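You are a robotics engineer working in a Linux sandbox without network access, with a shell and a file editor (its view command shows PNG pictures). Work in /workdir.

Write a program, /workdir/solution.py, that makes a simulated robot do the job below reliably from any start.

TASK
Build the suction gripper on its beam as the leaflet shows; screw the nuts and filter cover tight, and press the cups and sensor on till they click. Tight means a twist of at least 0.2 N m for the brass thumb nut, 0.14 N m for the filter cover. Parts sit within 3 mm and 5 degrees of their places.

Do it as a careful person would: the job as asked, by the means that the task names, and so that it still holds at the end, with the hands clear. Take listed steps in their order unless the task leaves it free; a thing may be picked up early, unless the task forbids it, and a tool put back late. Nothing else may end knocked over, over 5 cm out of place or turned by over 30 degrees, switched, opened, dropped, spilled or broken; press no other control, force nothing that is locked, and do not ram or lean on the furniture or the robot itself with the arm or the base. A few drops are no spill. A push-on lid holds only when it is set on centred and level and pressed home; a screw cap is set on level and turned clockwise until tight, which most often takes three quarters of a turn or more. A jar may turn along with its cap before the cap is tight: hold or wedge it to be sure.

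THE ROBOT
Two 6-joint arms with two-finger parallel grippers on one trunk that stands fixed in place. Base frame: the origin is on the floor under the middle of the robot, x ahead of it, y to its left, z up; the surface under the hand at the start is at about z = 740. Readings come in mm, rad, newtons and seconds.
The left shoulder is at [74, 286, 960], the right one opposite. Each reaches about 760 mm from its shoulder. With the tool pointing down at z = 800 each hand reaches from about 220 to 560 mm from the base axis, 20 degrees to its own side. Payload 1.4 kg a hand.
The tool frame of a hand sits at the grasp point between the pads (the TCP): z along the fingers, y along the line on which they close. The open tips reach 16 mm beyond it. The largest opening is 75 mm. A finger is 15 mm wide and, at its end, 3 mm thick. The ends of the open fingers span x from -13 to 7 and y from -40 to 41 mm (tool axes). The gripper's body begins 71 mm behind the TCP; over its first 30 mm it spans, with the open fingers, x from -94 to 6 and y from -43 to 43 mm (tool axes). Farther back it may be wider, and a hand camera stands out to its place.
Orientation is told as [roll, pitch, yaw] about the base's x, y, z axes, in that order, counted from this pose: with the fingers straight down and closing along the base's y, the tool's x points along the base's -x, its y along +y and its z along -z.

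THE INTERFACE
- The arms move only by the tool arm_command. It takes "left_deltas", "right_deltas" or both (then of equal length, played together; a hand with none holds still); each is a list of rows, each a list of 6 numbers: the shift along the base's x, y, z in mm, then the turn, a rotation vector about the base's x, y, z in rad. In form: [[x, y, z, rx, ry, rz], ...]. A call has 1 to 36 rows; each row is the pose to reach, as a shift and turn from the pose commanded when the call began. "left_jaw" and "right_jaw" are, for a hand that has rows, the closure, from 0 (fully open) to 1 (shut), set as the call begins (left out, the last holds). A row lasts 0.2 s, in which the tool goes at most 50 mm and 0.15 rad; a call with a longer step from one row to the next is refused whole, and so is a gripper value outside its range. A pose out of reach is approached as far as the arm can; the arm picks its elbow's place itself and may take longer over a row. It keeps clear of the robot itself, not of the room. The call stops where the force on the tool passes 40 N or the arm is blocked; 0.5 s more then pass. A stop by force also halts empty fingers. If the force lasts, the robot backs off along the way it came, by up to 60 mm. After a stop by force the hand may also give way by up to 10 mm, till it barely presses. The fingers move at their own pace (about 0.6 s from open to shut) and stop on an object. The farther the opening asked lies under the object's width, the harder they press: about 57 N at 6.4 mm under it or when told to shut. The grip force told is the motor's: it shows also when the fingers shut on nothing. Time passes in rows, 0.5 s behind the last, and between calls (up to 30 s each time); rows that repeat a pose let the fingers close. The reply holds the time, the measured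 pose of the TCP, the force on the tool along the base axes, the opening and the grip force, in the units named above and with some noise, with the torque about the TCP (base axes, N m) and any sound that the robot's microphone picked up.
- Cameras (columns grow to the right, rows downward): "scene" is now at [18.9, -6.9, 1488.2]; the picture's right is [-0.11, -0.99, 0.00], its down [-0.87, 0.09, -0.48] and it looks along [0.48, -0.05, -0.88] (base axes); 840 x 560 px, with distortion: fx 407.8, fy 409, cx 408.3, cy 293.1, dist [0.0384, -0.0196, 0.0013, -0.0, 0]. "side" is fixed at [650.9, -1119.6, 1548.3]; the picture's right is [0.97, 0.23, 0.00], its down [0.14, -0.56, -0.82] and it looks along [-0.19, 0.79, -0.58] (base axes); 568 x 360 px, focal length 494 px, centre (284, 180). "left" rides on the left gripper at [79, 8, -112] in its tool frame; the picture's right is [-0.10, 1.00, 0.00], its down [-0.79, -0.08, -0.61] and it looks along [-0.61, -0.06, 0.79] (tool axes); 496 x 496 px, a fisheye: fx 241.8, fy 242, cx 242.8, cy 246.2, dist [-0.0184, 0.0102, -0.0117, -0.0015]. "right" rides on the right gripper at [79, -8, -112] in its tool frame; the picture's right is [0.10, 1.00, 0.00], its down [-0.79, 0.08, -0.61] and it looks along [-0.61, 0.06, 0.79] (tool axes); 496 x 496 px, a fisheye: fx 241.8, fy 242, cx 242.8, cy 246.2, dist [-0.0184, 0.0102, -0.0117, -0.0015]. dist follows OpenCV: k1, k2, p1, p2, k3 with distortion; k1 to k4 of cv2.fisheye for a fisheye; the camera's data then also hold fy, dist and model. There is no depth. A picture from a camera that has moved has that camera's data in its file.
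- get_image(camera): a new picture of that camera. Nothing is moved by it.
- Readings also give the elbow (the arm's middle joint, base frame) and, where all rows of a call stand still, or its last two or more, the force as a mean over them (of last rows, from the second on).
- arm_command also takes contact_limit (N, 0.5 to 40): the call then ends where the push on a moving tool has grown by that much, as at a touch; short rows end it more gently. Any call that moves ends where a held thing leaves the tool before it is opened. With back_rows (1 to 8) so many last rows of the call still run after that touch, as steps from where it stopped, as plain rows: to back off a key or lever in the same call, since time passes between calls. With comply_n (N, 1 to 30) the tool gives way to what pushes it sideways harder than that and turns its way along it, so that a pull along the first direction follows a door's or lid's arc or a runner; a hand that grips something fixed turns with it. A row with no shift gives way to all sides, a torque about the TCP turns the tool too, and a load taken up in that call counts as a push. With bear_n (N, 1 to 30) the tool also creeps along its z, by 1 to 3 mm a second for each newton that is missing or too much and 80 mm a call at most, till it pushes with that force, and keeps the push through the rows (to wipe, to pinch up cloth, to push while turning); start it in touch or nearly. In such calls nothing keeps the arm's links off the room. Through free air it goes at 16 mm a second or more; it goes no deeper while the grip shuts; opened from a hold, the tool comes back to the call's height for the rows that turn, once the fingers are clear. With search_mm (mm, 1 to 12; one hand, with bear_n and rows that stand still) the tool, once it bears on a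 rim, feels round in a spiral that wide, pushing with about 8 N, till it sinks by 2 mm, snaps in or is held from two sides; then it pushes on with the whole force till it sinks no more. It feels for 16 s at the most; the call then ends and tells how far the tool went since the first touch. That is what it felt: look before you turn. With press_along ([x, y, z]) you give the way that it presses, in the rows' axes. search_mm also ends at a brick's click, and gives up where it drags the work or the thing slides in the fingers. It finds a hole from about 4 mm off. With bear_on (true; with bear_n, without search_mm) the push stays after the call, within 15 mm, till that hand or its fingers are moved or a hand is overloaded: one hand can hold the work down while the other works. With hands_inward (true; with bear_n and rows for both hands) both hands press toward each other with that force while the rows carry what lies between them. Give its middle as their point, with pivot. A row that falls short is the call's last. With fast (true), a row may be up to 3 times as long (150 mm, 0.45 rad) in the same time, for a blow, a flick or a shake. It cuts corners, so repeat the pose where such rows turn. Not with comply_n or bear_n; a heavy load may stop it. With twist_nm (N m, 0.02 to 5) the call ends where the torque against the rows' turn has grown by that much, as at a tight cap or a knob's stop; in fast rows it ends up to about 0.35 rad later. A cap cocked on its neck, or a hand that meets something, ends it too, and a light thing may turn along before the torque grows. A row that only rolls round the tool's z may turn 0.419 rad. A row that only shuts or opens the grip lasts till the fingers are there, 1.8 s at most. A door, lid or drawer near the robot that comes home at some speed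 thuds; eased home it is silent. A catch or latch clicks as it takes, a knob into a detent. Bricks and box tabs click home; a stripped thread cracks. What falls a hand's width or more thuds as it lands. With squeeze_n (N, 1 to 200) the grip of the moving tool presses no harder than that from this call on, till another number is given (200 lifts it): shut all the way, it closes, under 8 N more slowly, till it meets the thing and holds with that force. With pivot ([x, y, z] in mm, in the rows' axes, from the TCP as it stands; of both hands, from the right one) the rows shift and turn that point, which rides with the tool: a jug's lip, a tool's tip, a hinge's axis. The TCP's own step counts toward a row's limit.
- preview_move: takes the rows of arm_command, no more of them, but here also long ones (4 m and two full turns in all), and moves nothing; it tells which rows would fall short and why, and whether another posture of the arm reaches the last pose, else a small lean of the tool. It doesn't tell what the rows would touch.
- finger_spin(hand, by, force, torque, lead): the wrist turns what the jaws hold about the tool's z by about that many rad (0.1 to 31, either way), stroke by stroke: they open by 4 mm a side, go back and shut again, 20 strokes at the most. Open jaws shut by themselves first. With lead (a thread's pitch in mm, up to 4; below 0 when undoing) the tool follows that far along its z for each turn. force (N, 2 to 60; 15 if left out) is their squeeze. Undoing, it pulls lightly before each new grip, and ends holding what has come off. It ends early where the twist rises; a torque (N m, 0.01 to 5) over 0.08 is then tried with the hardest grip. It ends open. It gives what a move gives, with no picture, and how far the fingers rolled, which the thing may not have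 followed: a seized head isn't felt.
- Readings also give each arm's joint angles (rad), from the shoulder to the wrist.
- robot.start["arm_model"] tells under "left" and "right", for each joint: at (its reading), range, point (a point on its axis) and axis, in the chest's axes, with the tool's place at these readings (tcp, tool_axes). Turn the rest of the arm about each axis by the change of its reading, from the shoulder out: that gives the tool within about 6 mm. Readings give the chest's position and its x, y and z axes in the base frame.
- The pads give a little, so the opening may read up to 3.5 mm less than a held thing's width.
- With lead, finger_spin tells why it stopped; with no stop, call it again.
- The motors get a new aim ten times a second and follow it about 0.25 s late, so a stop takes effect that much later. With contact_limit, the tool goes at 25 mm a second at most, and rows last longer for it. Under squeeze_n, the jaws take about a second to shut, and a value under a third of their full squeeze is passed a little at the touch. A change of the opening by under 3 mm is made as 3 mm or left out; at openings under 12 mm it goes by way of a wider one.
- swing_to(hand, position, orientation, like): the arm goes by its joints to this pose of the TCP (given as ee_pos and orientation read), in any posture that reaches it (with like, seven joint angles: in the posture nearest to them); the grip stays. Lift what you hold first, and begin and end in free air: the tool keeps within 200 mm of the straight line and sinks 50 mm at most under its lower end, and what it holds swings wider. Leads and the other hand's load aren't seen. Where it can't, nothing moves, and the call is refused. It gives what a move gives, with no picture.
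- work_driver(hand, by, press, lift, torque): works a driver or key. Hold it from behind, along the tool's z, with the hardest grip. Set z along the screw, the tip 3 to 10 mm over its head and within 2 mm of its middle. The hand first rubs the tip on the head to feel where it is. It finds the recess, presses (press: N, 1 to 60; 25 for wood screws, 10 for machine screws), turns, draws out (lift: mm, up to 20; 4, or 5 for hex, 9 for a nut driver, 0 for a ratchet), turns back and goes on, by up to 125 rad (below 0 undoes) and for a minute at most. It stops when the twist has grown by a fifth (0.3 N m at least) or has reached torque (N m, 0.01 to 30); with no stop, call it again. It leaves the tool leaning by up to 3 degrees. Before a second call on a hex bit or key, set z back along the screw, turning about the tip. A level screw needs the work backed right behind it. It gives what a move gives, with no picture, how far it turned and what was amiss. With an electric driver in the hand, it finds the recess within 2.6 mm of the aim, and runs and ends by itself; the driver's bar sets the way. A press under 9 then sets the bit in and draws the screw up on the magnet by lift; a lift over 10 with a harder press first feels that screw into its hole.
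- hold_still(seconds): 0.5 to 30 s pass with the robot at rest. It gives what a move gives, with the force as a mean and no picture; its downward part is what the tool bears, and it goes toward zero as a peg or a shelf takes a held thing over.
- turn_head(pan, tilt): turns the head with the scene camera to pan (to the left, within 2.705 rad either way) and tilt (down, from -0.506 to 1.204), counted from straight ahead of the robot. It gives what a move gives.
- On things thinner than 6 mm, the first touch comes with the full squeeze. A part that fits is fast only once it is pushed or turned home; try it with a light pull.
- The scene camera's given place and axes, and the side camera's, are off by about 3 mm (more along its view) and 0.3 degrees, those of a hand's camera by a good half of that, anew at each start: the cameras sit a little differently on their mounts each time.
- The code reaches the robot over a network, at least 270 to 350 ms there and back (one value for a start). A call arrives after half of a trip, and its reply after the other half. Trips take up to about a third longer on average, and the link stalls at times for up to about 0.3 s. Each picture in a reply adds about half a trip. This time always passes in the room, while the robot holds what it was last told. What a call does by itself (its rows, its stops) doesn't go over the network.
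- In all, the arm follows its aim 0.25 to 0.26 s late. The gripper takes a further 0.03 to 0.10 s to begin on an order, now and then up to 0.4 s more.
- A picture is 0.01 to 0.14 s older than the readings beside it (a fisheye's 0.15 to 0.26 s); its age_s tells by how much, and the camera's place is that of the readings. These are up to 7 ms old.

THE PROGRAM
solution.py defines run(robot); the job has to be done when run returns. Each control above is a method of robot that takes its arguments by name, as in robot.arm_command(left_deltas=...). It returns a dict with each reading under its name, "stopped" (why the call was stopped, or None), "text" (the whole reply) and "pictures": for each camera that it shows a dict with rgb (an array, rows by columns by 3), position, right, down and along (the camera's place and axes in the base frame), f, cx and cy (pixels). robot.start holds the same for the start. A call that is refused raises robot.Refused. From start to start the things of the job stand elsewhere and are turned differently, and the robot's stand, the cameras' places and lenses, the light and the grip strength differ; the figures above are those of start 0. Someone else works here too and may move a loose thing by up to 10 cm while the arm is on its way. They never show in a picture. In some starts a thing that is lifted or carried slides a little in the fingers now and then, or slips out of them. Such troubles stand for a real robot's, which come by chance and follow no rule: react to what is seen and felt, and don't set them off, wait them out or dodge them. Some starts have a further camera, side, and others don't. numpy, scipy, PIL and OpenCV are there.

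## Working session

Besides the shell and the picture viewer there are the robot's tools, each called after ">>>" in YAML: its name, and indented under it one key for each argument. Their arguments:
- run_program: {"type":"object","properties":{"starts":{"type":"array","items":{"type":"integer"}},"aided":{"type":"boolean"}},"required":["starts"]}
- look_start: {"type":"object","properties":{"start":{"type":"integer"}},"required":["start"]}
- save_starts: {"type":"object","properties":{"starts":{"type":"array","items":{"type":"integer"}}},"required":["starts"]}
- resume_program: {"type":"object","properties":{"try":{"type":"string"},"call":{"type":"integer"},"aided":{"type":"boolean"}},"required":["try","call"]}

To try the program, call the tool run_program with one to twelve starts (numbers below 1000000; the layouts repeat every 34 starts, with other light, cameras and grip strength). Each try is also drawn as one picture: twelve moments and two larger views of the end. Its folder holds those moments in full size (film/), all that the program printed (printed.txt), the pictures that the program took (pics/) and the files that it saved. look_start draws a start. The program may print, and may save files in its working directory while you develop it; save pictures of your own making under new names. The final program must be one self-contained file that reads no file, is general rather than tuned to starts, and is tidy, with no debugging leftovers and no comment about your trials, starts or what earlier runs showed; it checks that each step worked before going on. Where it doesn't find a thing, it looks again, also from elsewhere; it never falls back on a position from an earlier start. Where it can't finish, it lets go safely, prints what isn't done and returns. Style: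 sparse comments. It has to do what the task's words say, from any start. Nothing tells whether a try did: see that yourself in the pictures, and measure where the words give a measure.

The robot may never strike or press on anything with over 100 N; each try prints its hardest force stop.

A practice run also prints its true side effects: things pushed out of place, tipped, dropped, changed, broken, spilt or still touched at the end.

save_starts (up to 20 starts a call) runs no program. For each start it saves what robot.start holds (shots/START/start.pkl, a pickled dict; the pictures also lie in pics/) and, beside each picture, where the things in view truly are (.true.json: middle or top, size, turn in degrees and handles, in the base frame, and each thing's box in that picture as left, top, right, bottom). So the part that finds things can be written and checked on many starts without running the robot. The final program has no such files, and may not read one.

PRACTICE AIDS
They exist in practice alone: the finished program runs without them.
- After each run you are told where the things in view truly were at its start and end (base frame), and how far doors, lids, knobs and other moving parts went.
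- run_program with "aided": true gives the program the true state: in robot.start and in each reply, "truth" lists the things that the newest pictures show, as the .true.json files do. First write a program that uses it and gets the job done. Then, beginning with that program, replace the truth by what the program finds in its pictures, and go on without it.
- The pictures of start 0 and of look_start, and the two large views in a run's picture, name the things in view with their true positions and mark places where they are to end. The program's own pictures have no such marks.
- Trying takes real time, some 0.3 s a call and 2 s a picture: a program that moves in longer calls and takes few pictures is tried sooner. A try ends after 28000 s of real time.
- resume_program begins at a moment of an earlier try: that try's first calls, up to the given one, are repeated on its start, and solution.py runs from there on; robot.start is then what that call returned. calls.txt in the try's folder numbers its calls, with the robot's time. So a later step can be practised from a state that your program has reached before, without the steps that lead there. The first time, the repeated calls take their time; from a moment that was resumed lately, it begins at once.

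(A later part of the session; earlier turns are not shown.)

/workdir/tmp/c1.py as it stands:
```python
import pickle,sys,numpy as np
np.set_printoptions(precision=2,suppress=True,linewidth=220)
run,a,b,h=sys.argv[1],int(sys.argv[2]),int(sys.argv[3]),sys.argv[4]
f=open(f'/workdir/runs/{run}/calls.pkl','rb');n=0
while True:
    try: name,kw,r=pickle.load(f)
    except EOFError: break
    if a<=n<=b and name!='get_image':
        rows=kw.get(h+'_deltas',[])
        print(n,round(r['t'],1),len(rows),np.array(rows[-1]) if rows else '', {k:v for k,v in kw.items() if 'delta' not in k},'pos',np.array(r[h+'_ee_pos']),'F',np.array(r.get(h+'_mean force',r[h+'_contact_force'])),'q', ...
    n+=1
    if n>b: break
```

```bash
cd /workdir && awk '$1>=1040 && $1<=1122' runs/048_start38/log.txt | cut -c1-210 | grep -v "look \|  pin\|checkpoint" | head -70
```

```text
1040 2448.4   measure cup 0.88 90 [ 0.4   0.58  0.13 -1.06  0.49 -0.  ]
1040 2448.4 pressed True 0.13 [([599.0, 25.0, 825.0], 0, -177.0, [814.0, 837.0])]
1040 2448.4 =====   0.1 cup       at [ 458. -234.] tilt 0 right h((0, 0, 13), None, 0) o39 pick(7,20) -> SEAT [481. -71.] (30,20)
1043 2458.3   refit cup 0.9 79 [ 0.05  0.17  0.09 -0.   -0.    0.  ] [ 458.24 -234.44  751.53]
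1045 2461.2   refit cup 0.76 94 [-0.3   0.49  0.05 -0.   -0.    0.  ] [ 458.28 -234.27  751.61]
1048 2466.8 at grasp [-0.5  -0.87 -0.29 -0.06  0.02  0.04]
1055 2479.3 closed 18.9 3.5 [([464.0, -232.0, 751.0], 0, 122.0, [740.0, 763.0])]
1058 2485.0   held cup 0.7 68 [ 1.39  1.16 -0.63 -0.02 -0.42 -0.  ] 18.9 range 0.31 -0.6
1058 2485.0   slid? 0.73 66 [ 0.53  1.3  -0.06  0.63 -0.65 -0.  ]
1060 2488.0   held cup 0.74 72 [ 0.99  0.73 -0.85 -0.04 -0.25 -0.  ] 18.9 range -0.07 -0.59
1065 2494.5   held cup 0.74 70 [ 0.88  0.57  0.02 -0.11  0.13 -0.  ] 18.9 range -0.71 -0.6
1070 2501.5   held cup 0.65 69 [-1.35 -0.84  2.64  0.02  0.05  0.  ] 18.7 range -4.32 -0.6
1070 2501.5   slid? 0.77 74 [ 1.37  1.    1.    0.81 -1.57 -0.01]
1074 2506.7   held cup 0.74 72 [ 0.15  0.22  0.18  0.14 -0.28 -0.  ] 18.7 range -1.4 -0.6
1074 2506.7 hover [ 0.44 -0.04] [-0.02 -0.09] [ 0.75 -0.12 10.49] [0.32 0.21] [([488.0, -69.0, 833.0], 1, 140.0, [822.0, 845.0])]
1076 2509.1   held cup 0.76 74 [ 0.92  0.59 -0.43  0.15 -0.21 -0.  ] 18.9 range -0.36 -0.6
1076 2509.1 TAP [ 0.44 -0.04] [-0.02 -0.09] [ 0.71 -0.05 10.16] 10.76 [0.12 0.18] [([488.0, -69.0, 833.0], 1, 140.0, [822.0, 845.0])]
1078 2511.4   held cup 0.85 75 [ 1.62  1.01 -1.08 -0.11  0.25  0.  ] 18.9 range 0.65 -0.6
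1078 2511.4 TAP [ 0.44 -0.04] [-0.02 -0.09] [ 1.22 -0.37 10.39] 11.42 [0.34 0.15] [([489.0, -69.0, 833.0], 2, 140.0, [822.0, 845.0])]
1078 2511.4 touched [1.94 0.05]
1085 2521.2   held cup 0.77 74 [ 0.9   0.61 -0.55 -0.05  0.17  0.  ] 18.7 range -0.34 -0.6
1089 2526.3   held cup 0.8 69 [ 0.84  0.52 -0.75 -0.07  0.15  0.  ] 18.7 range -0.28 -0.6
1091 2528.4   held cup 0.81 69 [ 1.17  0.77 -1.06 -0.04  0.1   0.  ] 18.7 range 0.24 -0.6
1096 2535.1   held cup 0.78 70 [ 0.79  0.55 -0.72 -0.02  0.05 -0.  ] 18.7 range -0.35 -0.6
1096 2535.1 hover [0.25 0.  ] [ 0.52 -0.16] [ 1.91 -0.23 12.62] [ 0.93 -0.  ] [([487.0, -69.0, 837.0], 2, 139.0, [825.0, 849.0])]
1098 2537.4   held cup 0.86 70 [ 0.44  0.27 -0.24  0.13 -0.07 -0.  ] 18.7 range -0.91 -0.6
1098 2537.4 TAP [0.25 0.  ] [ 0.52 -0.16] [ 0.84 -0.1   8.53] 9.25 [ 1.31 -0.1 ] [([487.0, -70.0, 832.0], 2, 139.0, [821.0, 844.0])]
1098 2537.4 touched [ 0.86 -0.14]
1103 2543.9   held cup 0.87 71 [ 0.76  0.58 -0.61  0.15 -0.23 -0.  ] 18.7 range -0.36 -0.6
1107 2549.0   held cup 0.83 69 [ 1.05  0.68 -0.85  0.02  0.07 -0.  ] 18.7 range -0.02 -0.6
1107 2549.0 hover [-0.25  0.  ] [-0.32  0.25] [ 0.92  0.2  12.02] [ 0.86 -0.32] [([486.0, -70.0, 836.0], 2, 139.0, [825.0, 848.0])]
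1109 2551.3   held cup 0.76 69 [-0.24 -0.17  0.85  0.28 -0.52 -0.01] 18.7 range -2.18 -0.6
1109 2551.3 TAP [-0.25  0.  ] [-0.32  0.25] [ 0.04 -0.09  8.38] 8.41 [ 0.85 -0.33] [([485.0, -70.0, 833.0], 1, 138.0, [822.0, 845.0])]
1109 2551.3 touched [-0.14  0.26]
1112 2554.8   held cup 0.77 69 [-0.18 -0.18  0.47  0.03 -0.14 -0.  ] 18.7 range -2.03 -0.6
1114 2556.9   held cup 0.78 69 [-0.28 -0.15  0.29  0.06 -0.14 -0.  ] 18.7 range -1.98 -0.59
1116 2559.1   held cup 0.77 69 [-0.03 -0.01  0.05  0.07 -0.13 -0.  ] 18.7 range -1.61 -0.59
1118 2561.3   held cup 0.79 68 [-0.12 -0.04  0.12  0.05 -0.07  0.  ] 18.7 range -1.73 -0.59
1118 2561.3 hover [-0.25 -0.25] [-0.17 -0.55] [ 1.12 -0.6  12.24] [-0.05 -0.05] [([486.0, -70.0, 837.0], 1, 139.0, [826.0, 849.0])]
1119 2564.1    ! heard=thud
1120 2564.1   held cup 0.15 94 [ 2.78  1.97 -3.   -0.04  0.06  0.  ] 21.6 range 3.21 -0.61
1120 2564.1   slid? 0.3 107 [ 2.79  4.47 -3.01 -5.73  9.24  0.09]
1120 2564.1   slid? 0.3 79 [  0.83   2.76  -0.82 -10.06  17.16   0.08]
1120 2564.1    absent? cup [479.87 -72.17 825.4 ] 0.15 94.0 0.0
1120 2564.1 TROUBLE Moved('the cup is not in the fingers') 
```

```bash
cd /workdir && awk '$1>=983 && $1<=1001' runs/048_start70/log.txt | cut -c1-260; python3 tmp/c1.py 048_start70 984 1001 left | cut -c1-220
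```

```text
 983 2322.1 at grasp [ 0.35 -0.99 -0.46 -0.83  0.2  -0.47]
 984 2324.1 closed 23.8 25.6 [([718.0, 223.0, 747.0], 1, 8.0, [740.0, 754.0])]
 987 2330.6   search 0.57 939 0.57 939 [0. 0. 0. 0. 0. 0.]
 987 2330.6 look left 0.57 [ 1.37  2.08 -1.48  0.18  0.14  0.35]
 987 2330.6   held nut 0.35 61 [-0.06 -0.12  0.33  0.05  0.03 -0.  ] 23.8 range 0.0 -0.0
 987 2330.6   slid? 0.66 33 [ 0.02 -0.24  1.91 -0.89 -1.35 -0.02]
 987 2330.6   base cross arm 0.71 178 [-0.7  -0.03  0.11 -0.11  0.27 -0.18]
 988 2334.0   aim lost [-14.95   7.4  -14.14  65.87  23.41  -5.4 ] [ 0.  1. -1.  1. -1.  0.] [-3.4  5.   1.8]
 989 2336.2   aim lost [-14.95   7.8   -5.74  57.67  22.41  -4.4 ] [ 0. -0.  0. -1. -1.  0.] [-3.8  6.1  4.1]
 995 2347.2   search 0.33 868 0.61 931 [ 2.16 -2.99  3.41 -0.2   2.02  0.05]
 995 2347.2 look left 0.61 [-1.75  3.98 -4.96  0.25 -2.05  0.14]
 995 2347.2   held nut 0.43 57 [-0.23  0.1   0.27 -0.55 -0.63 -0.03] 23.8 range 0.0 -0.0
 995 2347.2   slid? 0.6 59 [ 0.14 -0.27 -0.97  3.26  3.82  0.13]
 996 2352.5 TROUBLE Trouble('the left hand met something') 
1000 2360.1 checkpoint cpu 110
1001 2365.9   aim lost [ 98.56 -90.14  -2.12  -8.55 -88.25  87.68] [-1. -1.  1.  1.  1.  1.] [-0.5 -0.2  0.2]
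984 2324.1 6 [ 0.24 -1.13  1.54 -0.   -0.   -0.01] {'squeeze_n': 30, 'left_jaw': 1.0} pos [725.2 226.5 749.1] F [-5.14  0.5   1.46] q [0.033, 1.403, 0.677, 0.232, 1.161, -0.368] None
985 2326.2 6 [ 1.    0.12 26.67  0.   -0.    0.  ] {} pos [716.7 226.7 752.3] F [-0.5  1.2 -0.9] q [0.033, 1.382, 0.681, 0.297, 1.161, -0.368] None
986 2330.6 18 [-121.92 -286.12   54.3     0.05   -0.02   -0.12] {} pos [600.  -48.1 813.2] F [ 1.5 -0.2 -0.6] q [0.571, 1.073, 1.066, 0.152, 1.532, -0.126] None
988 2334.0 8 [-0.93 -7.26 -9.11  0.01  0.02 -0.01] {} pos [600.5 -48.6 810.9] F [-3.4  5.   1.8] q [0.572, 1.11, 0.977, 0.243, 1.532, -0.127] None
989 2336.2 7 [  2.2  -16.94  10.78  -0.05  -0.04  -0.03] {} pos [600.5 -50.  811.6] F [-3.8  6.1  4.1] q [0.572, 1.107, 0.986, 0.232, 1.531, -0.126] None
990 2338.4 7 [ -0.62 -14.91  -0.99  -0.04  -0.02  -0.03] {} pos [601.6 -50.8 811.8] F [-9.3 11.8  5.7] q [0.572, 1.11, 0.984, 0.225, 1.531, -0.126] None
991 2340.7 7 [ 0.45 -1.75  0.91 -0.01 -0.   -0.01] {} pos [601.5 -51.  811.9] F [-7.4 11.   5. ] q [0.574, 1.108, 0.986, 0.223, 1.531, -0.124] None
992 2342.9 7 [ 0.14 -0.86 -0.36 -0.   -0.   -0.  ] {} pos [601.6 -51.1 811.9] F [-8.1 10.9  5.1] q [0.574, 1.11, 0.986, 0.222, 1.531, -0.126] None
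993 2344.9 6 [ 0.33 -0.82  1.   -0.   -0.   -0.  ] {} pos [601.5 -50.9 812. ] F [-6.3 10.2  5.5] q [0.572, 1.108, 0.99, 0.22, 1.531, -0.126] None
994 2347.2 7 [ 0.35 -0.86  1.   -0.   -0.   -0.  ] {} pos [601.8 -50.9 812.1] F [-5.7 11.2  5.3] q [0.572, 1.108, 0.99, 0.216, 1.531, -0.126] None
996 2352.5 9 [ 1.54 -4.12  1.07 -0.07 -0.03 -0.  ] {} pos [602.4 -51.4 811. ] F [-11.1  14.4   9.7] q [0.571, 1.087, 1.054, 0.138, 1.522, -0.122] None
997 2353.7 2 [ -0.9   18.25 -10.38   0.08   0.04   0.03] {} pos [602.7 -50.5 810.6] F [-11.6  12.7   9.2] q [0.569, 1.087, 1.054, 0.141, 1.524, -0.124] None
998 2356.1 8 [ 0.07  0.97 29.83  0.   -0.    0.  ] {} pos [601.5 -50.1 813.1] F [-1.5  3.9 -1.4] q [0.569, 1.087, 1.033, 0.176, 1.518, -0.126] None
999 2357.5 3 [ -0.99   0.57 -27.31   0.01   0.01  -0.  ] {'left_jaw': 0.5226666666666667} pos [603.1 -82.6 830.5] F [-2.5   1.62  0.87] q [0.595, 1.089, 1.033, 0.066, 1.464, -0.126] None
1000 2360.1 9 [  3.49 -30.26  47.23  -0.09  -0.07  -0.06] {} pos [ 612.5 -112.6  870.9] F [-1.2  1.   0. ] q [0.611, 1.096, 0.937, 0.042, 1.41, -0.124] None
1001 2365.9 24 [-334.59  410.01  125.94    0.34    0.93    0.64] {} pos [270.  289.5 995.1] F [-0.5 -0.2  0.2] q [-0.016, -0.155, 1.897, 1.306, 1.466, -0.091] None
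```

```bash
cd /workdir && awk '$1>=936 && $1<=983' runs/048_start70/log.txt | grep -E "aim|!|TROUB" | cut -c1-200; python3 tmp/c1.py 048_start70 937 984 left | cut -c1-200
```

```text
 948 2263.7 TROUBLE Trouble('the hand does not get to the nut') 
 952 2271.3 TROUBLE Trouble('the left hand is held down') 
 958 2281.6    ! stopped=stopped in row 5 (left hand): the force on the tool passed its limit at 40 N (the readings are from after the stop); the commanded pose is now the measured one stopped in row 
 958 2281.6 TROUBLE Trouble('the left hand met something') 
 972 2303.5 TROUBLE Trouble('the hand does not get to the nut') 
937 2244.9 0  {} pos [273.1 333.4 972.3] F [ 0.  -0.1 -0.3] q [-0.124, -0.093, 1.936, 1.253, 1.553, -0.215] None
938 2249.8 20 [ 452.   -110.52 -177.18    0.02   -0.79    0.  ] {'left_jaw': 0.44666666666666666} pos [726.2 223.5 792.2] F [ 4.4 -1.   0.2] q [0.14, 1.321, 0.637, 0.363, 1.672, 0.003] None
940 2252.8 7 [ -2.05   6.81 -31.12   0.     0.01   0.02] {} pos [720.1 228.4 755.4] F [ 1.4 -0.4 -1.3] q [0.136, 1.346, 0.733, 0.253, 1.684, 0.007] None
942 2255.2 5 [ -4.79  -1.95 -16.    -0.     0.01  -0.01] {} pos [715.4 228.2 744.4] F [-0.6  0.6  0.8] q [0.136, 1.342, 0.78, 0.215, 1.682, 0.007] None
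943 2256.6 3 [-3.21  1.   -3.75  0.    0.    0.01] {'fast': True} pos [714.9 227.  744.6] F [ 3.1 -1.4  2.3] q [0.14, 1.333, 0.801, 0.197, 1.684, 0.007] None
944 2258.0 3 [-2.31 -0.15 -3.46  0.    0.   -0.  ] {'fast': True} pos [714.1 225.8 744.3] F [ 2.6 -0.3  3.7] q [0.141, 1.326, 0.82, 0.182, 1.684, 0.007] None
945 2259.4 3 [-2.81  0.26 -4.38  0.    0.01 -0.  ] {'fast': True} pos [715.7 227.5 743.7] F [ 4.4 -0.8  1.5] q [0.14, 1.318, 0.853, 0.134, 1.689, 0.005] None
946 2260.8 3 [ 0.87  0.94 -3.58  0.   -0.02  0.  ] {'fast': True} pos [714.4 227.  743.6] F [-2.2  0.7  0.6] q [0.14, 1.304, 0.892, 0.101, 1.688, 0.002] None
947 2262.3 3 [-0.28  0.    0.68 -0.   -0.01 -0.  ] {'fast': True} pos [714.3 228.3 743. ] F [ 2.3 -1.8  3.5] q [0.138, 1.29, 0.934, 0.054, 1.681, -0.005] None
948 2263.7 3 [-2.05 -0.31 -3.95 -0.   -0.01 -0.01] {'fast': True} pos [714.6 225.8 742.6] F [-0.2 -0.1  2.8] q [0.141, 1.288, 0.942, 0.04, 1.681, -0.003] None
949 2264.9 2 [-0.55 -0.34 -1.41 -0.   -0.   -0.  ] {} pos [714.5 226.2 742.5] F [-0.6  0.1  1.9] q [0.14, 1.288, 0.944, 0.038, 1.681, -0.003] None
950 2267.4 8 [-0.3   2.74 29.05  0.    0.    0.01] {} pos [704.2 230.3 751.2] F [-0.4 -0.6 -0.7] q [0.136, 1.237, 0.984, 0.087, 1.681, -0.005] None
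951 2268.8 3 [ -9.58   1.95 -19.6    0.     0.04  -0.  ] {'left_jaw': 0.30266666666666675} pos [703.6 230.4 751.1] F [ 1.22 -0.33  0.21] q [0.136, 1.236, 0.991, 0.086, 1.681, -0.005] None
952 2271.3 8 [-1.71 -0.43 27.98  0.    0.01  0.  ] {} pos [688.1 232.3 753.5] F [ 0.  -0.5 -0.3] q [0.136, 1.196, 1.025, 0.152, 1.681, -0.003] None
953 2272.5 2 [-14.95   2.56 -26.55   0.01   0.06  -0.  ] {} pos [686.5 232.7 752. ] F [2.  0.3 0.5] q [0.136, 1.194, 1.035, 0.15, 1.681, -0.003] None
954 2274.9 8 [-2.29 -0.23 27.76  0.    0.01  0.  ] {} pos [678.5 233.1 765.2] F [ 0.7 -0.6 -0.1] q [0.138, 1.154, 1.04, 0.22, 1.681, -0.005] None
955 2276.9 5 [-7.28  0.98 -3.04  0.    0.03  0.  ] {} pos [673.  234.5 762.2] F [ 1.  -0.6  0.6] q [0.136, 1.152, 1.04, 0.248, 1.681, -0.005] None
956 2279.3 8 [41.06 -3.77 14.7  -0.06 -0.07 -0.26] {'left_jaw': 0.44666666666666666} pos [716.8 232.2 783.4] F [ 0.2 -0.5 -0.2] q [0.084, 1.283, 0.737, 0.332, 1.443, -0.199] None
958 2281.6 7 [  3.14  -7.08 -31.42   0.     0.     0.  ] {} pos [710.  225.9 745.2] F [-4.2  0.9  1.7] q [0.096, 1.36, 0.71, 0.319, 1.452, -0.18] stopped in row 5 (left hand): the force on the tool pa
959 2282.8 2 [ -5.75   3.02 -11.86   0.01   0.03  -0.01] {} pos [709.8 227.  744.9] F [-4.4 -0.3  1.3] q [0.094, 1.361, 0.709, 0.323, 1.452, -0.182] None
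960 2285.2 8 [ 0.44  1.67 31.38 -0.   -0.   -0.  ] {} pos [704.2 228.6 766.7] F [-0.9 -0.1 -0.3] q [0.093, 1.326, 0.674, 0.431, 1.45, -0.192] None
961 2287.1 5 [-6.61  0.89  0.83  0.01  0.04 -0.01] {} pos [694.  230.1 763. ] F [ 0.5 -0.6  0.1] q [0.091, 1.321, 0.675, 0.48, 1.45, -0.194] None
962 2289.6 8 [17.68 -4.59 14.01  0.04 -0.09  0.26] {'left_jaw': 0.44666666666666666} pos [713.2 225.3 776.2] F [-0.7 -0.2  0. ] q [0.145, 1.354, 0.595, 0.449, 1.691, -0.003] None
964 2292.3 7 [  4.78   4.06 -33.13  -0.02  -0.03   0.01] {} pos [717.6 229.7 744.9] F [-1.8  0.5  2.7] q [0.131, 1.407, 0.623, 0.344, 1.67, 0.007] None
966 2294.8 6 [ 2.94 -4.14 -2.48  0.   -0.02 -0.  ] {} pos [724.6 227.4 750.6] F [ 1.7  0.2 -0.1] q [0.136, 1.393, 0.654, 0.281, 1.681, 0.009] None
967 2296.2 3 [ 0.85  2.54 -0.63 -0.   -0.    0.  ] {'fast': True} pos [723.8 226.3 748.5] F [1.7 0.8 0.1] q [0.133, 1.396, 0.654, 0.284, 1.658, 0.009] None
968 2297.7 3 [-0.93 -3.32 -1.07 -0.02  0.01 -0.02] {'fast': True} pos [720.1 226.7 745.8] F [ 3.4 -0.9 -0.9] q [0.133, 1.381, 0.693, 0.267, 1.663, 0.009] None
969 2299.1 3 [-3.3   1.28 -4.13  0.    0.01  0.  ] {'fast': True} pos [721.1 226.  743.9] F [ 2.8 -1.8  3.8] q [0.136, 1.361, 0.756, 0.199, 1.669, 0.009] None
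970 2300.5 3 [-0.06  0.61 -4.76  0.   -0.02  0.  ] {'fast': True} pos [720.4 227.3 744. ] F [ 2.  -0.5  2.4] q [0.134, 1.347, 0.794, 0.164, 1.672, 0.009] None
971 2302.1 3 [ 0.01  0.77  0.61  0.   -0.01  0.  ] {'fast': True} pos [723.3 226.  744.5] F [-4.5  0.6  1.8] q [0.136, 1.358, 0.775, 0.166, 1.674, 0.009] None
972 2303.5 3 [ 1.03 -0.34 -1.89  0.   -0.   -0.  ] {'fast': True} pos [721.3 225.5 743.8] F [ 0.2 -0.2  1.1] q [0.134, 1.351, 0.787, 0.164, 1.663, 0.009] None
973 2304.8 2 [-0.1  -1.56  1.89 -0.01 -0.   -0.01] {} pos [721.4 225.4 743.7] F [0.  1.2 1.4] q [0.134, 1.351, 0.787, 0.164, 1.662, 0.009] None
974 2307.2 8 [-0.28  0.33 29.61  0.    0.   -0.  ] {} pos [714.  226.2 753.9] F [-0.4  0.3 -0.3] q [0.134, 1.312, 0.801, 0.223, 1.662, 0.009] None
975 2309.3 6 [-6.35  0.85  3.93  0.    0.03  0.  ] {} pos [708.1 227.3 760.5] F [ 1.3  0.2 -0.1] q [0.134, 1.286, 0.812, 0.267, 1.662, 0.009] None
976 2312.1 10 [11.35  1.29 19.81 -0.07 -0.08 -0.51] {'left_jaw': 0.44666666666666666} pos [723.4 229.8 785.6] F [-2.  -0.6 -0.3] q [0.028, 1.318, 0.702, 0.3, 1.161, -0.372] None
978 2315.0 7 [ -0.63  -4.37 -35.24   0.01   0.    -0.  ] {} pos [724.3 225.3 754.6] F [-0.4 -0.5 -0.2] q [0.037, 1.381, 0.702, 0.232, 1.171, -0.38] None
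980 2317.5 5 [ 0.09  0.79 -7.64 -0.   -0.    0.01] {} pos [725.7 227.6 748. ] F [-4.3 -0.9  1.7] q [0.037, 1.4, 0.688, 0.225, 1.187, -0.368] None
981 2319.2 3 [-0.16  2.05 -2.76 -0.    0.01  0.01] {'fast': True} pos [725.4 229.1 748.3] F [-4.1  0.1  2.9] q [0.031, 1.398, 0.689, 0.225, 1.173, -0.368] None
982 2320.6 3 [-0.43 -1.44  0.64 -0.01  0.   -0.01] {'fast': True} pos [724.9 227.  748.8] F [-4.   0.3  2.7] q [0.033, 1.4, 0.688, 0.227, 1.168, -0.368] None
983 2322.1 3 [-0.66 -1.04 -0.29 -0.    0.   -0.  ] {'fast': True} pos [725.2 226.8 749. ] F [-6.2  0.8  3.7] q [0.033, 1.403, 0.677, 0.232, 1.161, -0.368] None
984 2324.1 6 [ 0.24 -1.13  1.54 -0.   -0.   -0.01] {'squeeze_n': 30, 'left_jaw': 1.0} pos [725.2 226.5 749.1] F [-5.14  0.5   1.46] q [0.033, 1.403, 0.677, 0.232, 1.161, -0.368] None
```

```bash
cd /workdir && for r in runs/048_*; do echo -n "$(basename $r): "; grep -c "aim lost" $r/log.txt; done; grep -h "aim lost" runs/048_start{35,47,52,54,60,79,91}/log.txt | cut -c1-170 | head -50
```

```text
048_start35: 2
048_start38: 2
048_start47: 3
048_start52: 5
048_start54: 1
048_start60: 0
048_start61: 1
048_start67: 1
048_start70: 9
048_start78: 7
048_start79: 2
048_start91: 0
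 319  761.6   aim lost [ 6.46  3.58 -9.22 25.93 30.77 57.48] [-0. -0.  0. -1. -1. -1.] [-0.9  0.2 -0.2]
1030 2394.6   aim lost [ -4.    25.75  53.41 -43.81   4.12  -8.93] [-1. -1.  1.  1.  1. -1.] [-0.3  0.7  0.3]
 997 2471.3   aim lost [ -6.31  38.1   59.72 -33.07  13.35  -8.56] [-1. -1.  1.  1.  1. -1.] [-0.7 -0.5  0.3]
1038 2576.1   aim lost [ -6.36  -4.3   50.03 -25.81 -37.77  38.15] [ 1.  1. -1.  1.  1.  1.] [-1.3 -1.6 -0.6]
1061 2627.7   aim lost [ 11.83  51.14  22.14 -31.99  13.52 -22.7 ] [-1. -1.  1.  1. -1. -1.] [-1.4  0.8  0. ]
 448 1095.2   aim lost [  1.25  14.32 -25.64  33.78  22.26  56.73] [ 0. -1.  1. -1. -0. -1.] [ 0.3  0.8 -0.1]
1229 2727.7   aim lost [ -7.38 -10.39  50.8  -44.88  25.36 -16.46] [-1. -1.  1.  1. -1. -1.] [-0.1 -0.2 -0.8]
1303 2861.4   aim lost [ -9.62  13.52  49.93 -10.79   2.54 -16.88] [-1. -1.  1.  1.  1. -1.] [-1.5 -0.5 -1.4]
1581 3380.2   aim lost [  -8.11  -66.53  175.85 -107.02  -40.41    2.36] [ 1.  0. -0.  1.  1.  1.] [-0.9 -1.5 -0.6]
2028 4172.3   aim lost [  0.01  11.05 -15.44  15.96 -22.07 -55.71] [-0. -0.  0. -0. -0.  1.] [-3.1 -0.5 -0.6]
 524 1350.6   aim lost [ -2.6  -31.14  68.64 -51.95  -1.78  -5.32] [ 1. -1.  1. -1.  1. -1.] [0.8 0.3 0.1]
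 449 1101.7   aim lost [ -0.11   9.73 -24.33  24.37 -15.28 -60.38] [-0. -0.  1. -1.  0.  1.] [0.3 0.2 0. ]
 669 1740.1   aim lost [  1.66   0.24   3.38  14.67 -20.85 -55.76] [-0.  0. -0.  0. -0.  1.] [0.7 0.4 0. ]
```

```bash
cd /workdir && cat > tmp/sl.py <<'EOF'
import glob,re
for d in sorted(glob.glob('/workdir/runs/04[3-8]_*')):
    t0=None;last='';ev=None
    for l in open(d+'/log.txt'):
        w=l.split()
        if len(w)<3 or not w[0].isdigit(): continue
        if w[2]=='closed': t0=float(w[1]);op=w[3];ev=None;hv=0
        if w[2]=='=====' and 'unload' not in l: mv=l[12:].strip()
        if w[2]=='hover' and t0: hv+=1
        if t0 and ev is None and ('left the tool' in l or 'thud' in l): ev=(float(w[1])-t0,'stop' if 'left the tool' in l else 'thud')
        if w[2]=='held': hl=l
        if 'is not in the fingers' in l and t0:
            print(d.split('/')[-1],mv[12:30],'closed',op,'lost after',round(float(w[1])-t0),'ev',ev and (round(ev[0],1),ev[1]),'hovers',hv,'op',hl.split(']')[-1].split()[0]);t0=None
EOF
python3 tmp/sl.py
```

```text
043_start36 nut       at [523. closed 23.6 lost after 8 ev (2.1, 'stop') hovers 0 op 0.0
043_start57 nut       at [664. closed 23.7 lost after 8 ev (2.2, 'stop') hovers 0 op 0.0
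043_start57 cross arm at [506. closed 21.1 lost after 10 ev (1.9, 'stop') hovers 0 op 0.0
045_start15 nut       at [391. closed 23.8 lost after 6 ev (2.3, 'stop') hovers 0 op 0.0
045_start15 cup       at [ 410 closed 21.6 lost after 4 ev None hovers 0 op 21.6
045_start27 cross arm at [287. closed 21.3 lost after 10 ev (3.9, 'stop') hovers 0 op 0.0
045_start3 cup       at [ 590 closed 21.6 lost after 6 ev None hovers 0 op 21.6
046_start1 cross arm at [421. closed 21.2 lost after 9 ev (1.7, 'stop') hovers 0 op 0.0
046_start12 filter    at [522. closed 14.7 lost after 31 ev None hovers 1 op 14.7
046_start26 nut       at [618. closed 24.5 lost after 6 ev (2.0, 'stop') hovers 0 op 0.0
046_start5 cross arm at [337. closed 21.2 lost after 9 ev (1.9, 'stop') hovers 0 op 0.0
046_start9 sensor    at [ 335 closed 33.4 lost after 10 ev None hovers 0 op 33.4
047_start16 cup       at [ 779 closed 19.9 lost after 7 ev None hovers 0 op 19.9
047_start18 cross arm at [397. closed 20.9 lost after 11 ev (5.0, 'stop') hovers 0 op 0.0
047_start2 cup       at [658. closed 20.0 lost after 7 ev None hovers 0 op 20.0
047_start36 cup       at [653. closed 20.4 lost after 7 ev None hovers 0 op 20.0
047_start36 ut [759. 217.]   5 closed 21.0 lost after 35 ev (30.4, 'stop') hovers 0 op 0.0
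047_start50 cup       at [ 777 closed 19.9 lost after 8 ev None hovers 0 op 19.9
047_start50 cup       at [ 781 closed 19.9 lost after 7 ev None hovers 0 op 19.9
047_start50 nut       at [588. closed 24.1 lost after 6 ev (2.2, 'stop') hovers 0 op 0.0
048_start35 cup       at [359. closed 21.6 lost after 5 ev None hovers 0 op 21.6
048_start38 cup       at [ 381 closed 20.6 lost after 46 ev None hovers 0 op 20.4
048_start38 cup       at [ 458 closed 18.9 lost after 85 ev (84.8, 'thud') hovers 4 op 21.6
048_start47 nut       at [532. closed 23.8 lost after 8 ev (2.1, 'stop') hovers 0 op 0.0
048_start52 cup       at [428. closed 21.6 lost after 11 ev None hovers 0 op 21.6
048_start52 cup       at [463. closed 20.7 lost after 31 ev (28.3, 'thud') hovers 0 op 20.7
048_start61 nut       at [513. closed 24.4 lost after 37 ev None hovers 0 op 74.9
048_start67 cup       at [335. closed 21.1 lost after 6 ev None hovers 0 op 20.0
048_start78 cup       at [ 522 closed 21.1 lost after 6 ev None hovers 0 op 20.0
```

```bash
cd /workdir && awk '$1>=1435 && $1<=1466' runs/048_start52/log.txt | cut -c1-200 | grep -v "look "; python3 tmp/c1.py 048_start52 1447 1466 left | cut -c1-200
```

```text
1435 3086.7 touch [-2.1 -0.1 21.1]
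1436 3090.3    ! heard=snap
1436 3090.3   force 19 0.1 [-2.45 -0.81 -4.08] [-0.57  1.07  1.6 ]
1439 3093.9   measure cup 0.71 83 [-0.16 -0.18  0.97 -0.05 -0.21 -0.  ]
1439 3093.9 pressed True 0.97 [([537.0, -112.0, 825.0], 0, 179.0, [814.0, 837.0])]
1439 3093.9 checkpoint cpu 120
1439 3093.9 =====   0.2 cup       at [463.  14.] tilt 0 left h((0, 0, 13), None, 0) o39 pick(-45,20) -> SEAT [532.  71.] (-22,20)
1442 3099.4   search 0.61 858 0.61 858 [0. 0. 0. 0. 0. 0.]
1442 3099.4   refit cup 0.69 80 [-0.78 -0.28  0.04 -0.   -0.   -0.  ] [463.17  13.64 751.53]
1444 3102.3   refit cup 0.59 94 [-0.17 -0.28  0.11 -0.   -0.   -0.  ] [462.39  13.36 751.56]
1445 3104.8 at grasp [ 0.57 -0.79 -0.16 -0.12 -0.07 -0.12]
1446 3106.8 closed 20.7 1.0 [([466.0, 15.0, 752.0], 2, -82.0, [740.0, 764.0])]
1449 3111.7   search 0.62 1432 0.62 1432 [0. 0. 0. 0. 0. 0.]
1449 3111.7   held cup 0.74 88 [-0.31 -0.11  0.2  -0.46 -0.01  0.  ] 20.7 range -1.56 -0.62
1449 3111.7   pin 0.57 36 [ 0.48 -0.92  0.55]
1451 3114.6   search 0.6 1416 0.6 1416 [0. 0. 0. 0. 0. 0.]
1451 3114.6   held cup 0.77 86 [-0.36  0.13  0.22 -0.33  0.12 -0.  ] 20.7 range -1.73 -0.62
1451 3114.6   pin 0.62 32 [0.5  0.24 0.48]
1454 3118.3   search 0.62 1399 0.62 1399 [0. 0. 0. 0. 0. 0.]
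1454 3118.3   held cup 0.77 84 [ 0.01  0.01  0.04 -0.18  0.09  0.  ] 20.7 range -1.26 -0.62
1454 3118.3   pin 0.58 28 [ 0.15 -0.3   0.13]
1459 3124.8   search 0.62 1367 0.62 1367 [0. 0. 0. 0. 0. 0.]
1459 3124.8   held cup 0.5 83 [ 1.14 -0.38 -1.2   0.05 -0.03 -0.  ] 20.7 range 0.52 -0.63
1459 3124.8   slid? 0.72 81 [-0.04  0.31 -0.5  -2.28 -6.45 -0.14]
1459 3124.8   pin 0.52 11 [-0.02 -0.04  0.  ]
1463 3135.1    ! heard=thud
1465 3137.9   search 0.62 1383 0.62 1383 [0. 0. 0. 0. 0. 0.]
1465 3137.9   held cup 0.0 81 [0. 0. 0. 0. 0. 0.] 20.7 range -0.3 -0.71
1465 3137.9   slid? 0.0 81 [-0.  0.  0. -0. -0. -0.]
1465 3137.9   slid? 0.2 60 [  0.23  -0.25  -0.64 -21.28 -52.49  -0.59]
1465 3137.9    absent? cup [534.48  70.25 839.39] 0.0 81.0 0.0
1465 3137.9 TROUBLE Moved('the cup is not in the fingers') 
1447 3108.9 6 [ 0.55  1.22 27.47 -0.    0.   -0.  ] {} pos [467.3  11.1 788.8] F [ 2.8 -2.3 -1. ] q [0.614, 0.874, 1.346, 0.555, 1.517, -0.175] None
1448 3111.7 10 [70.4  60.7  68.25 -0.    0.    0.4 ] {} pos [537.7  72.1 857.7] F [0.6 1.3 0.3] q [0.45, 0.935, 0.951, 0.888, 1.599, 0.047] None
1450 3114.6 6 [-0.99 -6.99 -8.45  0.01 -0.   -0.02] {} pos [538.3  63.8 848.1] F [-3.8  2.8 -0.6] q [0.466, 0.956, 0.953, 0.859, 1.604, 0.04] None
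1452 3116.9 3 [ 0.77 -0.72 -0.61 -0.   -0.    0.  ] {'fast': True} pos [539.4  67.9 848.3] F [ 1.5 -0.6  0.6] q [0.464, 0.956, 0.951, 0.864, 1.623, 0.035] None
1453 3118.3 3 [ 0.58  3.73 -0.04  0.02 -0.    0.  ] {'fast': True} pos [539.1  69.  848.1] F [-0.3 -0.1  0. ] q [0.463, 0.956, 0.951, 0.867, 1.623, 0.028] None
1455 3120.6 3 [-0.48  0.7  -0.14  0.    0.   -0.01] {'fast': True} pos [538.4  68.5 842.6] F [ 0.4 -0.5 -1.6] q [0.464, 0.967, 0.951, 0.864, 1.625, 0.044] None
1456 3122.0 3 [-0.77 -0.45 -5.53 -0.    0.01  0.01] {'fast': True} pos [539.9  66.6 855.6] F [-0.4 -0.3  0. ] q [0.464, 0.939, 0.956, 0.864, 1.625, 0.054] None
1457 3123.4 3 [ 2.32 -1.64 14.09 -0.02 -0.02  0.01] {'fast': True} pos [540.9  66.2 849. ] F [-2.3  1.1 -2.2] q [0.464, 0.956, 0.948, 0.859, 1.625, 0.054] None
1458 3124.8 3 [ 0.22 -0.11 -7.54  0.    0.01 -0.  ] {'fast': True} pos [538.6  68.6 844.2] F [-1.2  1.  -0.6] q [0.463, 0.97, 0.937, 0.876, 1.625, 0.054] None
1460 3129.4 14 [-0.57  2.16 -0.7   0.04  0.13 -0.01] {} pos [538.7  67.9 848.9] F [ 0.   0.  -0.1] q [0.454, 1.257, 0.351, 1.295, 1.592, 0.045] None
1461 3132.1 9 [ 1.63  0.46 -0.09  0.   -0.01  0.  ] {} pos [538.7  70.1 844.8] F [-2.4  1.6 -1.2] q [0.454, 1.239, 0.401, 1.267, 1.602, 0.042] None
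1462 3133.7 3 [-3.57  0.64 -4.16  0.01  0.02 -0.  ] {'fast': True} pos [534.2  72.2 844. ] F [ 4.4 -1.7  0.1] q [0.456, 1.204, 0.473, 1.243, 1.602, 0.026] None
1463 3135.1 3 [-3.37  2.19  0.52  0.01  0.01 -0.02] {'fast': True} pos [536.7  71.8 834.7] F [ 5.3 -1.4 -0.3] q [0.454, 1.203, 0.515, 1.197, 1.6, 0.016] None
1464 3137.9 10 [ 7.27 -3.23  3.34 -0.02 -0.02  0.02] {} pos [542.   68.1 849.7] F [-2.3  1.1 -1. ] q [0.454, 1.23, 0.4, 1.257, 1.6, 0.049] None
1466 3140.5 2 [-0.18 -1.14  1.78 -0.   -0.    0.  ] {} pos [547.9  64.  863.3] F [ 0.2 -0.8  0.3] q [0.456, 1.23, 0.351, 1.267, 1.602, 0.049] None
```

```bash
cd /workdir && cat tmp/ps.py | head -40; python3 tmp/ps.py "048_*" 2 | cut -c1-250 | tail -60
```

```text
import glob,sys,re,numpy as np
for f in sorted(glob.glob(f'/workdir/runs/{sys.argv[1]}/log.txt')):
    L=open(f).read().splitlines();print(f.split('/')[-2]);seat=None;cur=None
    for l in L:
        m=re.search(r'SEAT \[\s*(\S+)\s+(\S+?)\]',l)
        if m: seat=(m[1],m[2])
        if ' press cup' in l or ' press sensor' in l: cur=[l.split()[0],seat,re.sub(r'\s+',' ',l.split('press ')[1])];n=0;first=None
        if cur and ' above ' in l: cur.append('h0=%.1f'%float(l.split()[-1]))
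        if cur and ' touch ' in l: cur.append(re.sub(r'\s+',' ',l.split('touch ')[1]))
        if cur and '  force ' in l:
            n+=1;last=re.sub(r'\s+',' ',l.split('force ')[1]).split('] [')[0]+']';first=first or last
        if cur and ' pressed ' in l:
            if n>int(sys.argv[2]): print('  ',*cur,'n',n,first,'..',last,l.split()[3])
            cur=None
048_start35
   1108 ('648.', '74.') cup left [-22.5 45. ] h0=1.4 [-1.35 -0.09 20.85] n 3 19 0.1 [ 2.78 0.09 -1.87] .. 25 0.25 [ 4.58 1.11 -4.9 ] True
   1247 ('536.', '166.') cup left [-15. 30.] h0=2.9 [-0.49 1.17 22.61] n 4 19 0.1 [-4.33 1.06 -3.09] .. 28 0 [-5.78 1.09 -4.53] True
048_start38
   871 ('593.', '114.') cup left [-22.5 30. ] h0=1.1 [ 0.56 -0.19 24.2 ] n 6 19 0.1 [ 1.45 0.11 -4.12] .. 32 0.15 [ 3.18 0.5 -6.85] False
   1151 ('481.', '-163.') cup right [15. 30.] h0=2.8 [-0.32 0. 23.89] n 6 19 0.1 [-4.66 1.07 -4.1 ] .. 32 0.15 [-6.73 2.45 -4.85] False
   1174 ('481.', '-163.') cup left [-45. 45.] h0=3.8 [-2.08 0.69 24.45] n 4 19 0.1 [ 0.27 -0.27 -3.2 ] .. 28 0 [-1.21 -4.01 -8.78] True
048_start47
   849 ('651.', '-110.') cup right [15. 45.] h0=2.0 [-1.07 -0.2 19.07] n 5 19 0.1 [ 3.19 0.16 -2.26] .. 28 0.35 [ 5.6 -0.32 -4.35] True
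048_start52
   1287 ('645.', '-21.') cup right [22.5 50. ] h0=1.9 [-0.77 -0.43 18.06] n 4 19 0.1 [ 2.38 0.12 -2.47] .. 28 0 [ 2.57 -0.14 -4.22] True
   1401 ('533.', '-114.') cup right [22.5 30. ] h0=3.2 [ 0.38 -0.6 25.04] n 6 19 0.1 [2.38 1.54 0.11] .. 32 0.15 [-7.44 7.68 -6.34] False
   1508 ('532.', '-22.') cup right [30. 30.] h0=2.8 [ 1.93 -0.77 26.84] n 3 19 0.1 [-3.15 0. -5.76] .. 25 0.25 [-9. 1.59 -8.47] False
   1534 ('532.', '-22.') cup left [-37.5 35. ] h0=3.2 [-2.07 0.04 26.45] n 3 19 0.1 [-3.47 -0.22 -2.94] .. 25 0.25 [-11.93 -0.83 -5.77] False
048_start54
048_start60
   1003 ('605.', '28.') cup left [-30. 40.] h0=2.1 [-0.74 0.01 21.07] n 5 19 0.1 [ 1.37 0.05 -3.27] .. 28 0.35 [ 3.68 -1.01 -5.17] True
048_start61
048_start67
   750 ('499.', '-167.') cup right [15. 30.] h0=1.2 [-0.12 -0.16 23.68] n 6 19 0.1 [ 3.19 -1.52 -5.59] .. 32 0.15 [ 4.17 -2.08 -6.68] False
   775 ('499.', '-167.') cup right [75. 30.] h0=2.0 [-0.73 0.28 24.8 ] n 5 19 0.1 [-0.79 -3.14 -5.08] .. 28 0.35 [ 1.05 -9.9 -7.16] False
   798 ('499.', '-167.') cup right [-45. 30.] h0=1.4 [ 1.99 0. 25.47] n 6 19 0.1 [ 2.44 3.84 -5.91] .. 32 0.15 [ 3.51 5.51 -7.75] False
   826 ('499.', '-167.') cup left [-45. 45.] h0=1.7 [-3.93 0.07 21.22] n 6 19 0.1 [ 2.41 1.25 -2.54] .. 32 0.15 [ 5.72 4.4 -5.73] False
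   858 ('499.', '-167.') cup right [30. 55.] h0=2.3 [-0.13 -0.1 23.04] n 6 19 0.1 [-0.4 -1.51 -4.21] .. 32 0.15 [ 1.54 -1.83 -4.76] False
   884 ('499.', '-167.') cup left [-82.5 55. ] h0=2.2 [-2.07 -1.09 21.32] n 6 19 0.1 [-0.4 1.5 -2.45] .. 32 0.15 [ 1.94 4.02 -2.43] False
   914 ('499.', '-167.') cup right [-30. 55.] h0=2.3 [ 1.55 -1.02 23.01] n 5 19 0.1 [ 0.77 1.56 -3.13] .. 28 0.35 [ 3.03 5.36 -4.16] True
   1074 ('499.', '18.') cup right [37.5 30. ] h0=1.5 [ 2.11 -0.21 25.42] n 4 19 0.1 [ 3.65 -4.37 -2.01] .. 28 0 [ 7.31 -7.99 -5.05] False
   1159 ('387.', '18.') cup right [45. 30.] h0=2.8 [-0.57 0.34 22.63] n 6 19 0.1 [-1.7 0.12 -3.02] .. 32 0.15 [-3.35 2. -4.74] False
048_start70
048_start78
   776 ('509.', '113.') cup left [-22.5 30. ] h0=1.4 [-0.34 -0.06 23.15] n 6 19 0.1 [ 0.1 -0. -5.15] .. 32 0.15 [ 1.43 0.04 -5.88] False
048_start79
   723 ('553.', '170.') cup left [-15. 30.] h0=1.4 [-1.18 -0.45 22.28] n 6 19 0.1 [ 1.22 -0.01 -4.19] .. 32 0.15 [ 3.74 -0.03 -5.86] False
   748 ('553.', '170.') cup left [45. 30.] h0=2.2 [ 4.75 0.09 27.31] n 3 19 0.1 [ 6.08 -4.16 -5.5 ] .. 25 0.25 [ 11.94 -5.5 -20.41] True
   923 ('441.', '-15.') cup right [37.5 30. ] h0=2.8 [-1.79 0.81 23. ] n 6 19 0.1 [-4.3 2. -3.74] .. 32 0.15 [-5.39 3.94 -5.96] False
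   1083 ('441.', '-107.') cup left [-45. 30.] h0=2.8 [-0.33 0.54 23.46] n 3 19 0.1 [-1.23 -0. -1.82] .. 25 0.25 [-5.11 -1.99 -5.31] True
048_start91
   1077 ('645.', '27.') cup left [-22.5 50. ] h0=1.4 [-1.48 0.06 21.14] n 5 19 0.1 [ 2.11 -0.13 -1.97] .. 28 0.35 [ 5.25 2.26 -6.75] True
   1132 ('533.', '120.') cup left [-22.5 30. ] h0=2.1 [-0.55 0.03 22.89] n 3 19 0.1 [ 0.6 0.02 -0.59] .. 25 0.25 [-5.94 -1.5 -4.24] True
```

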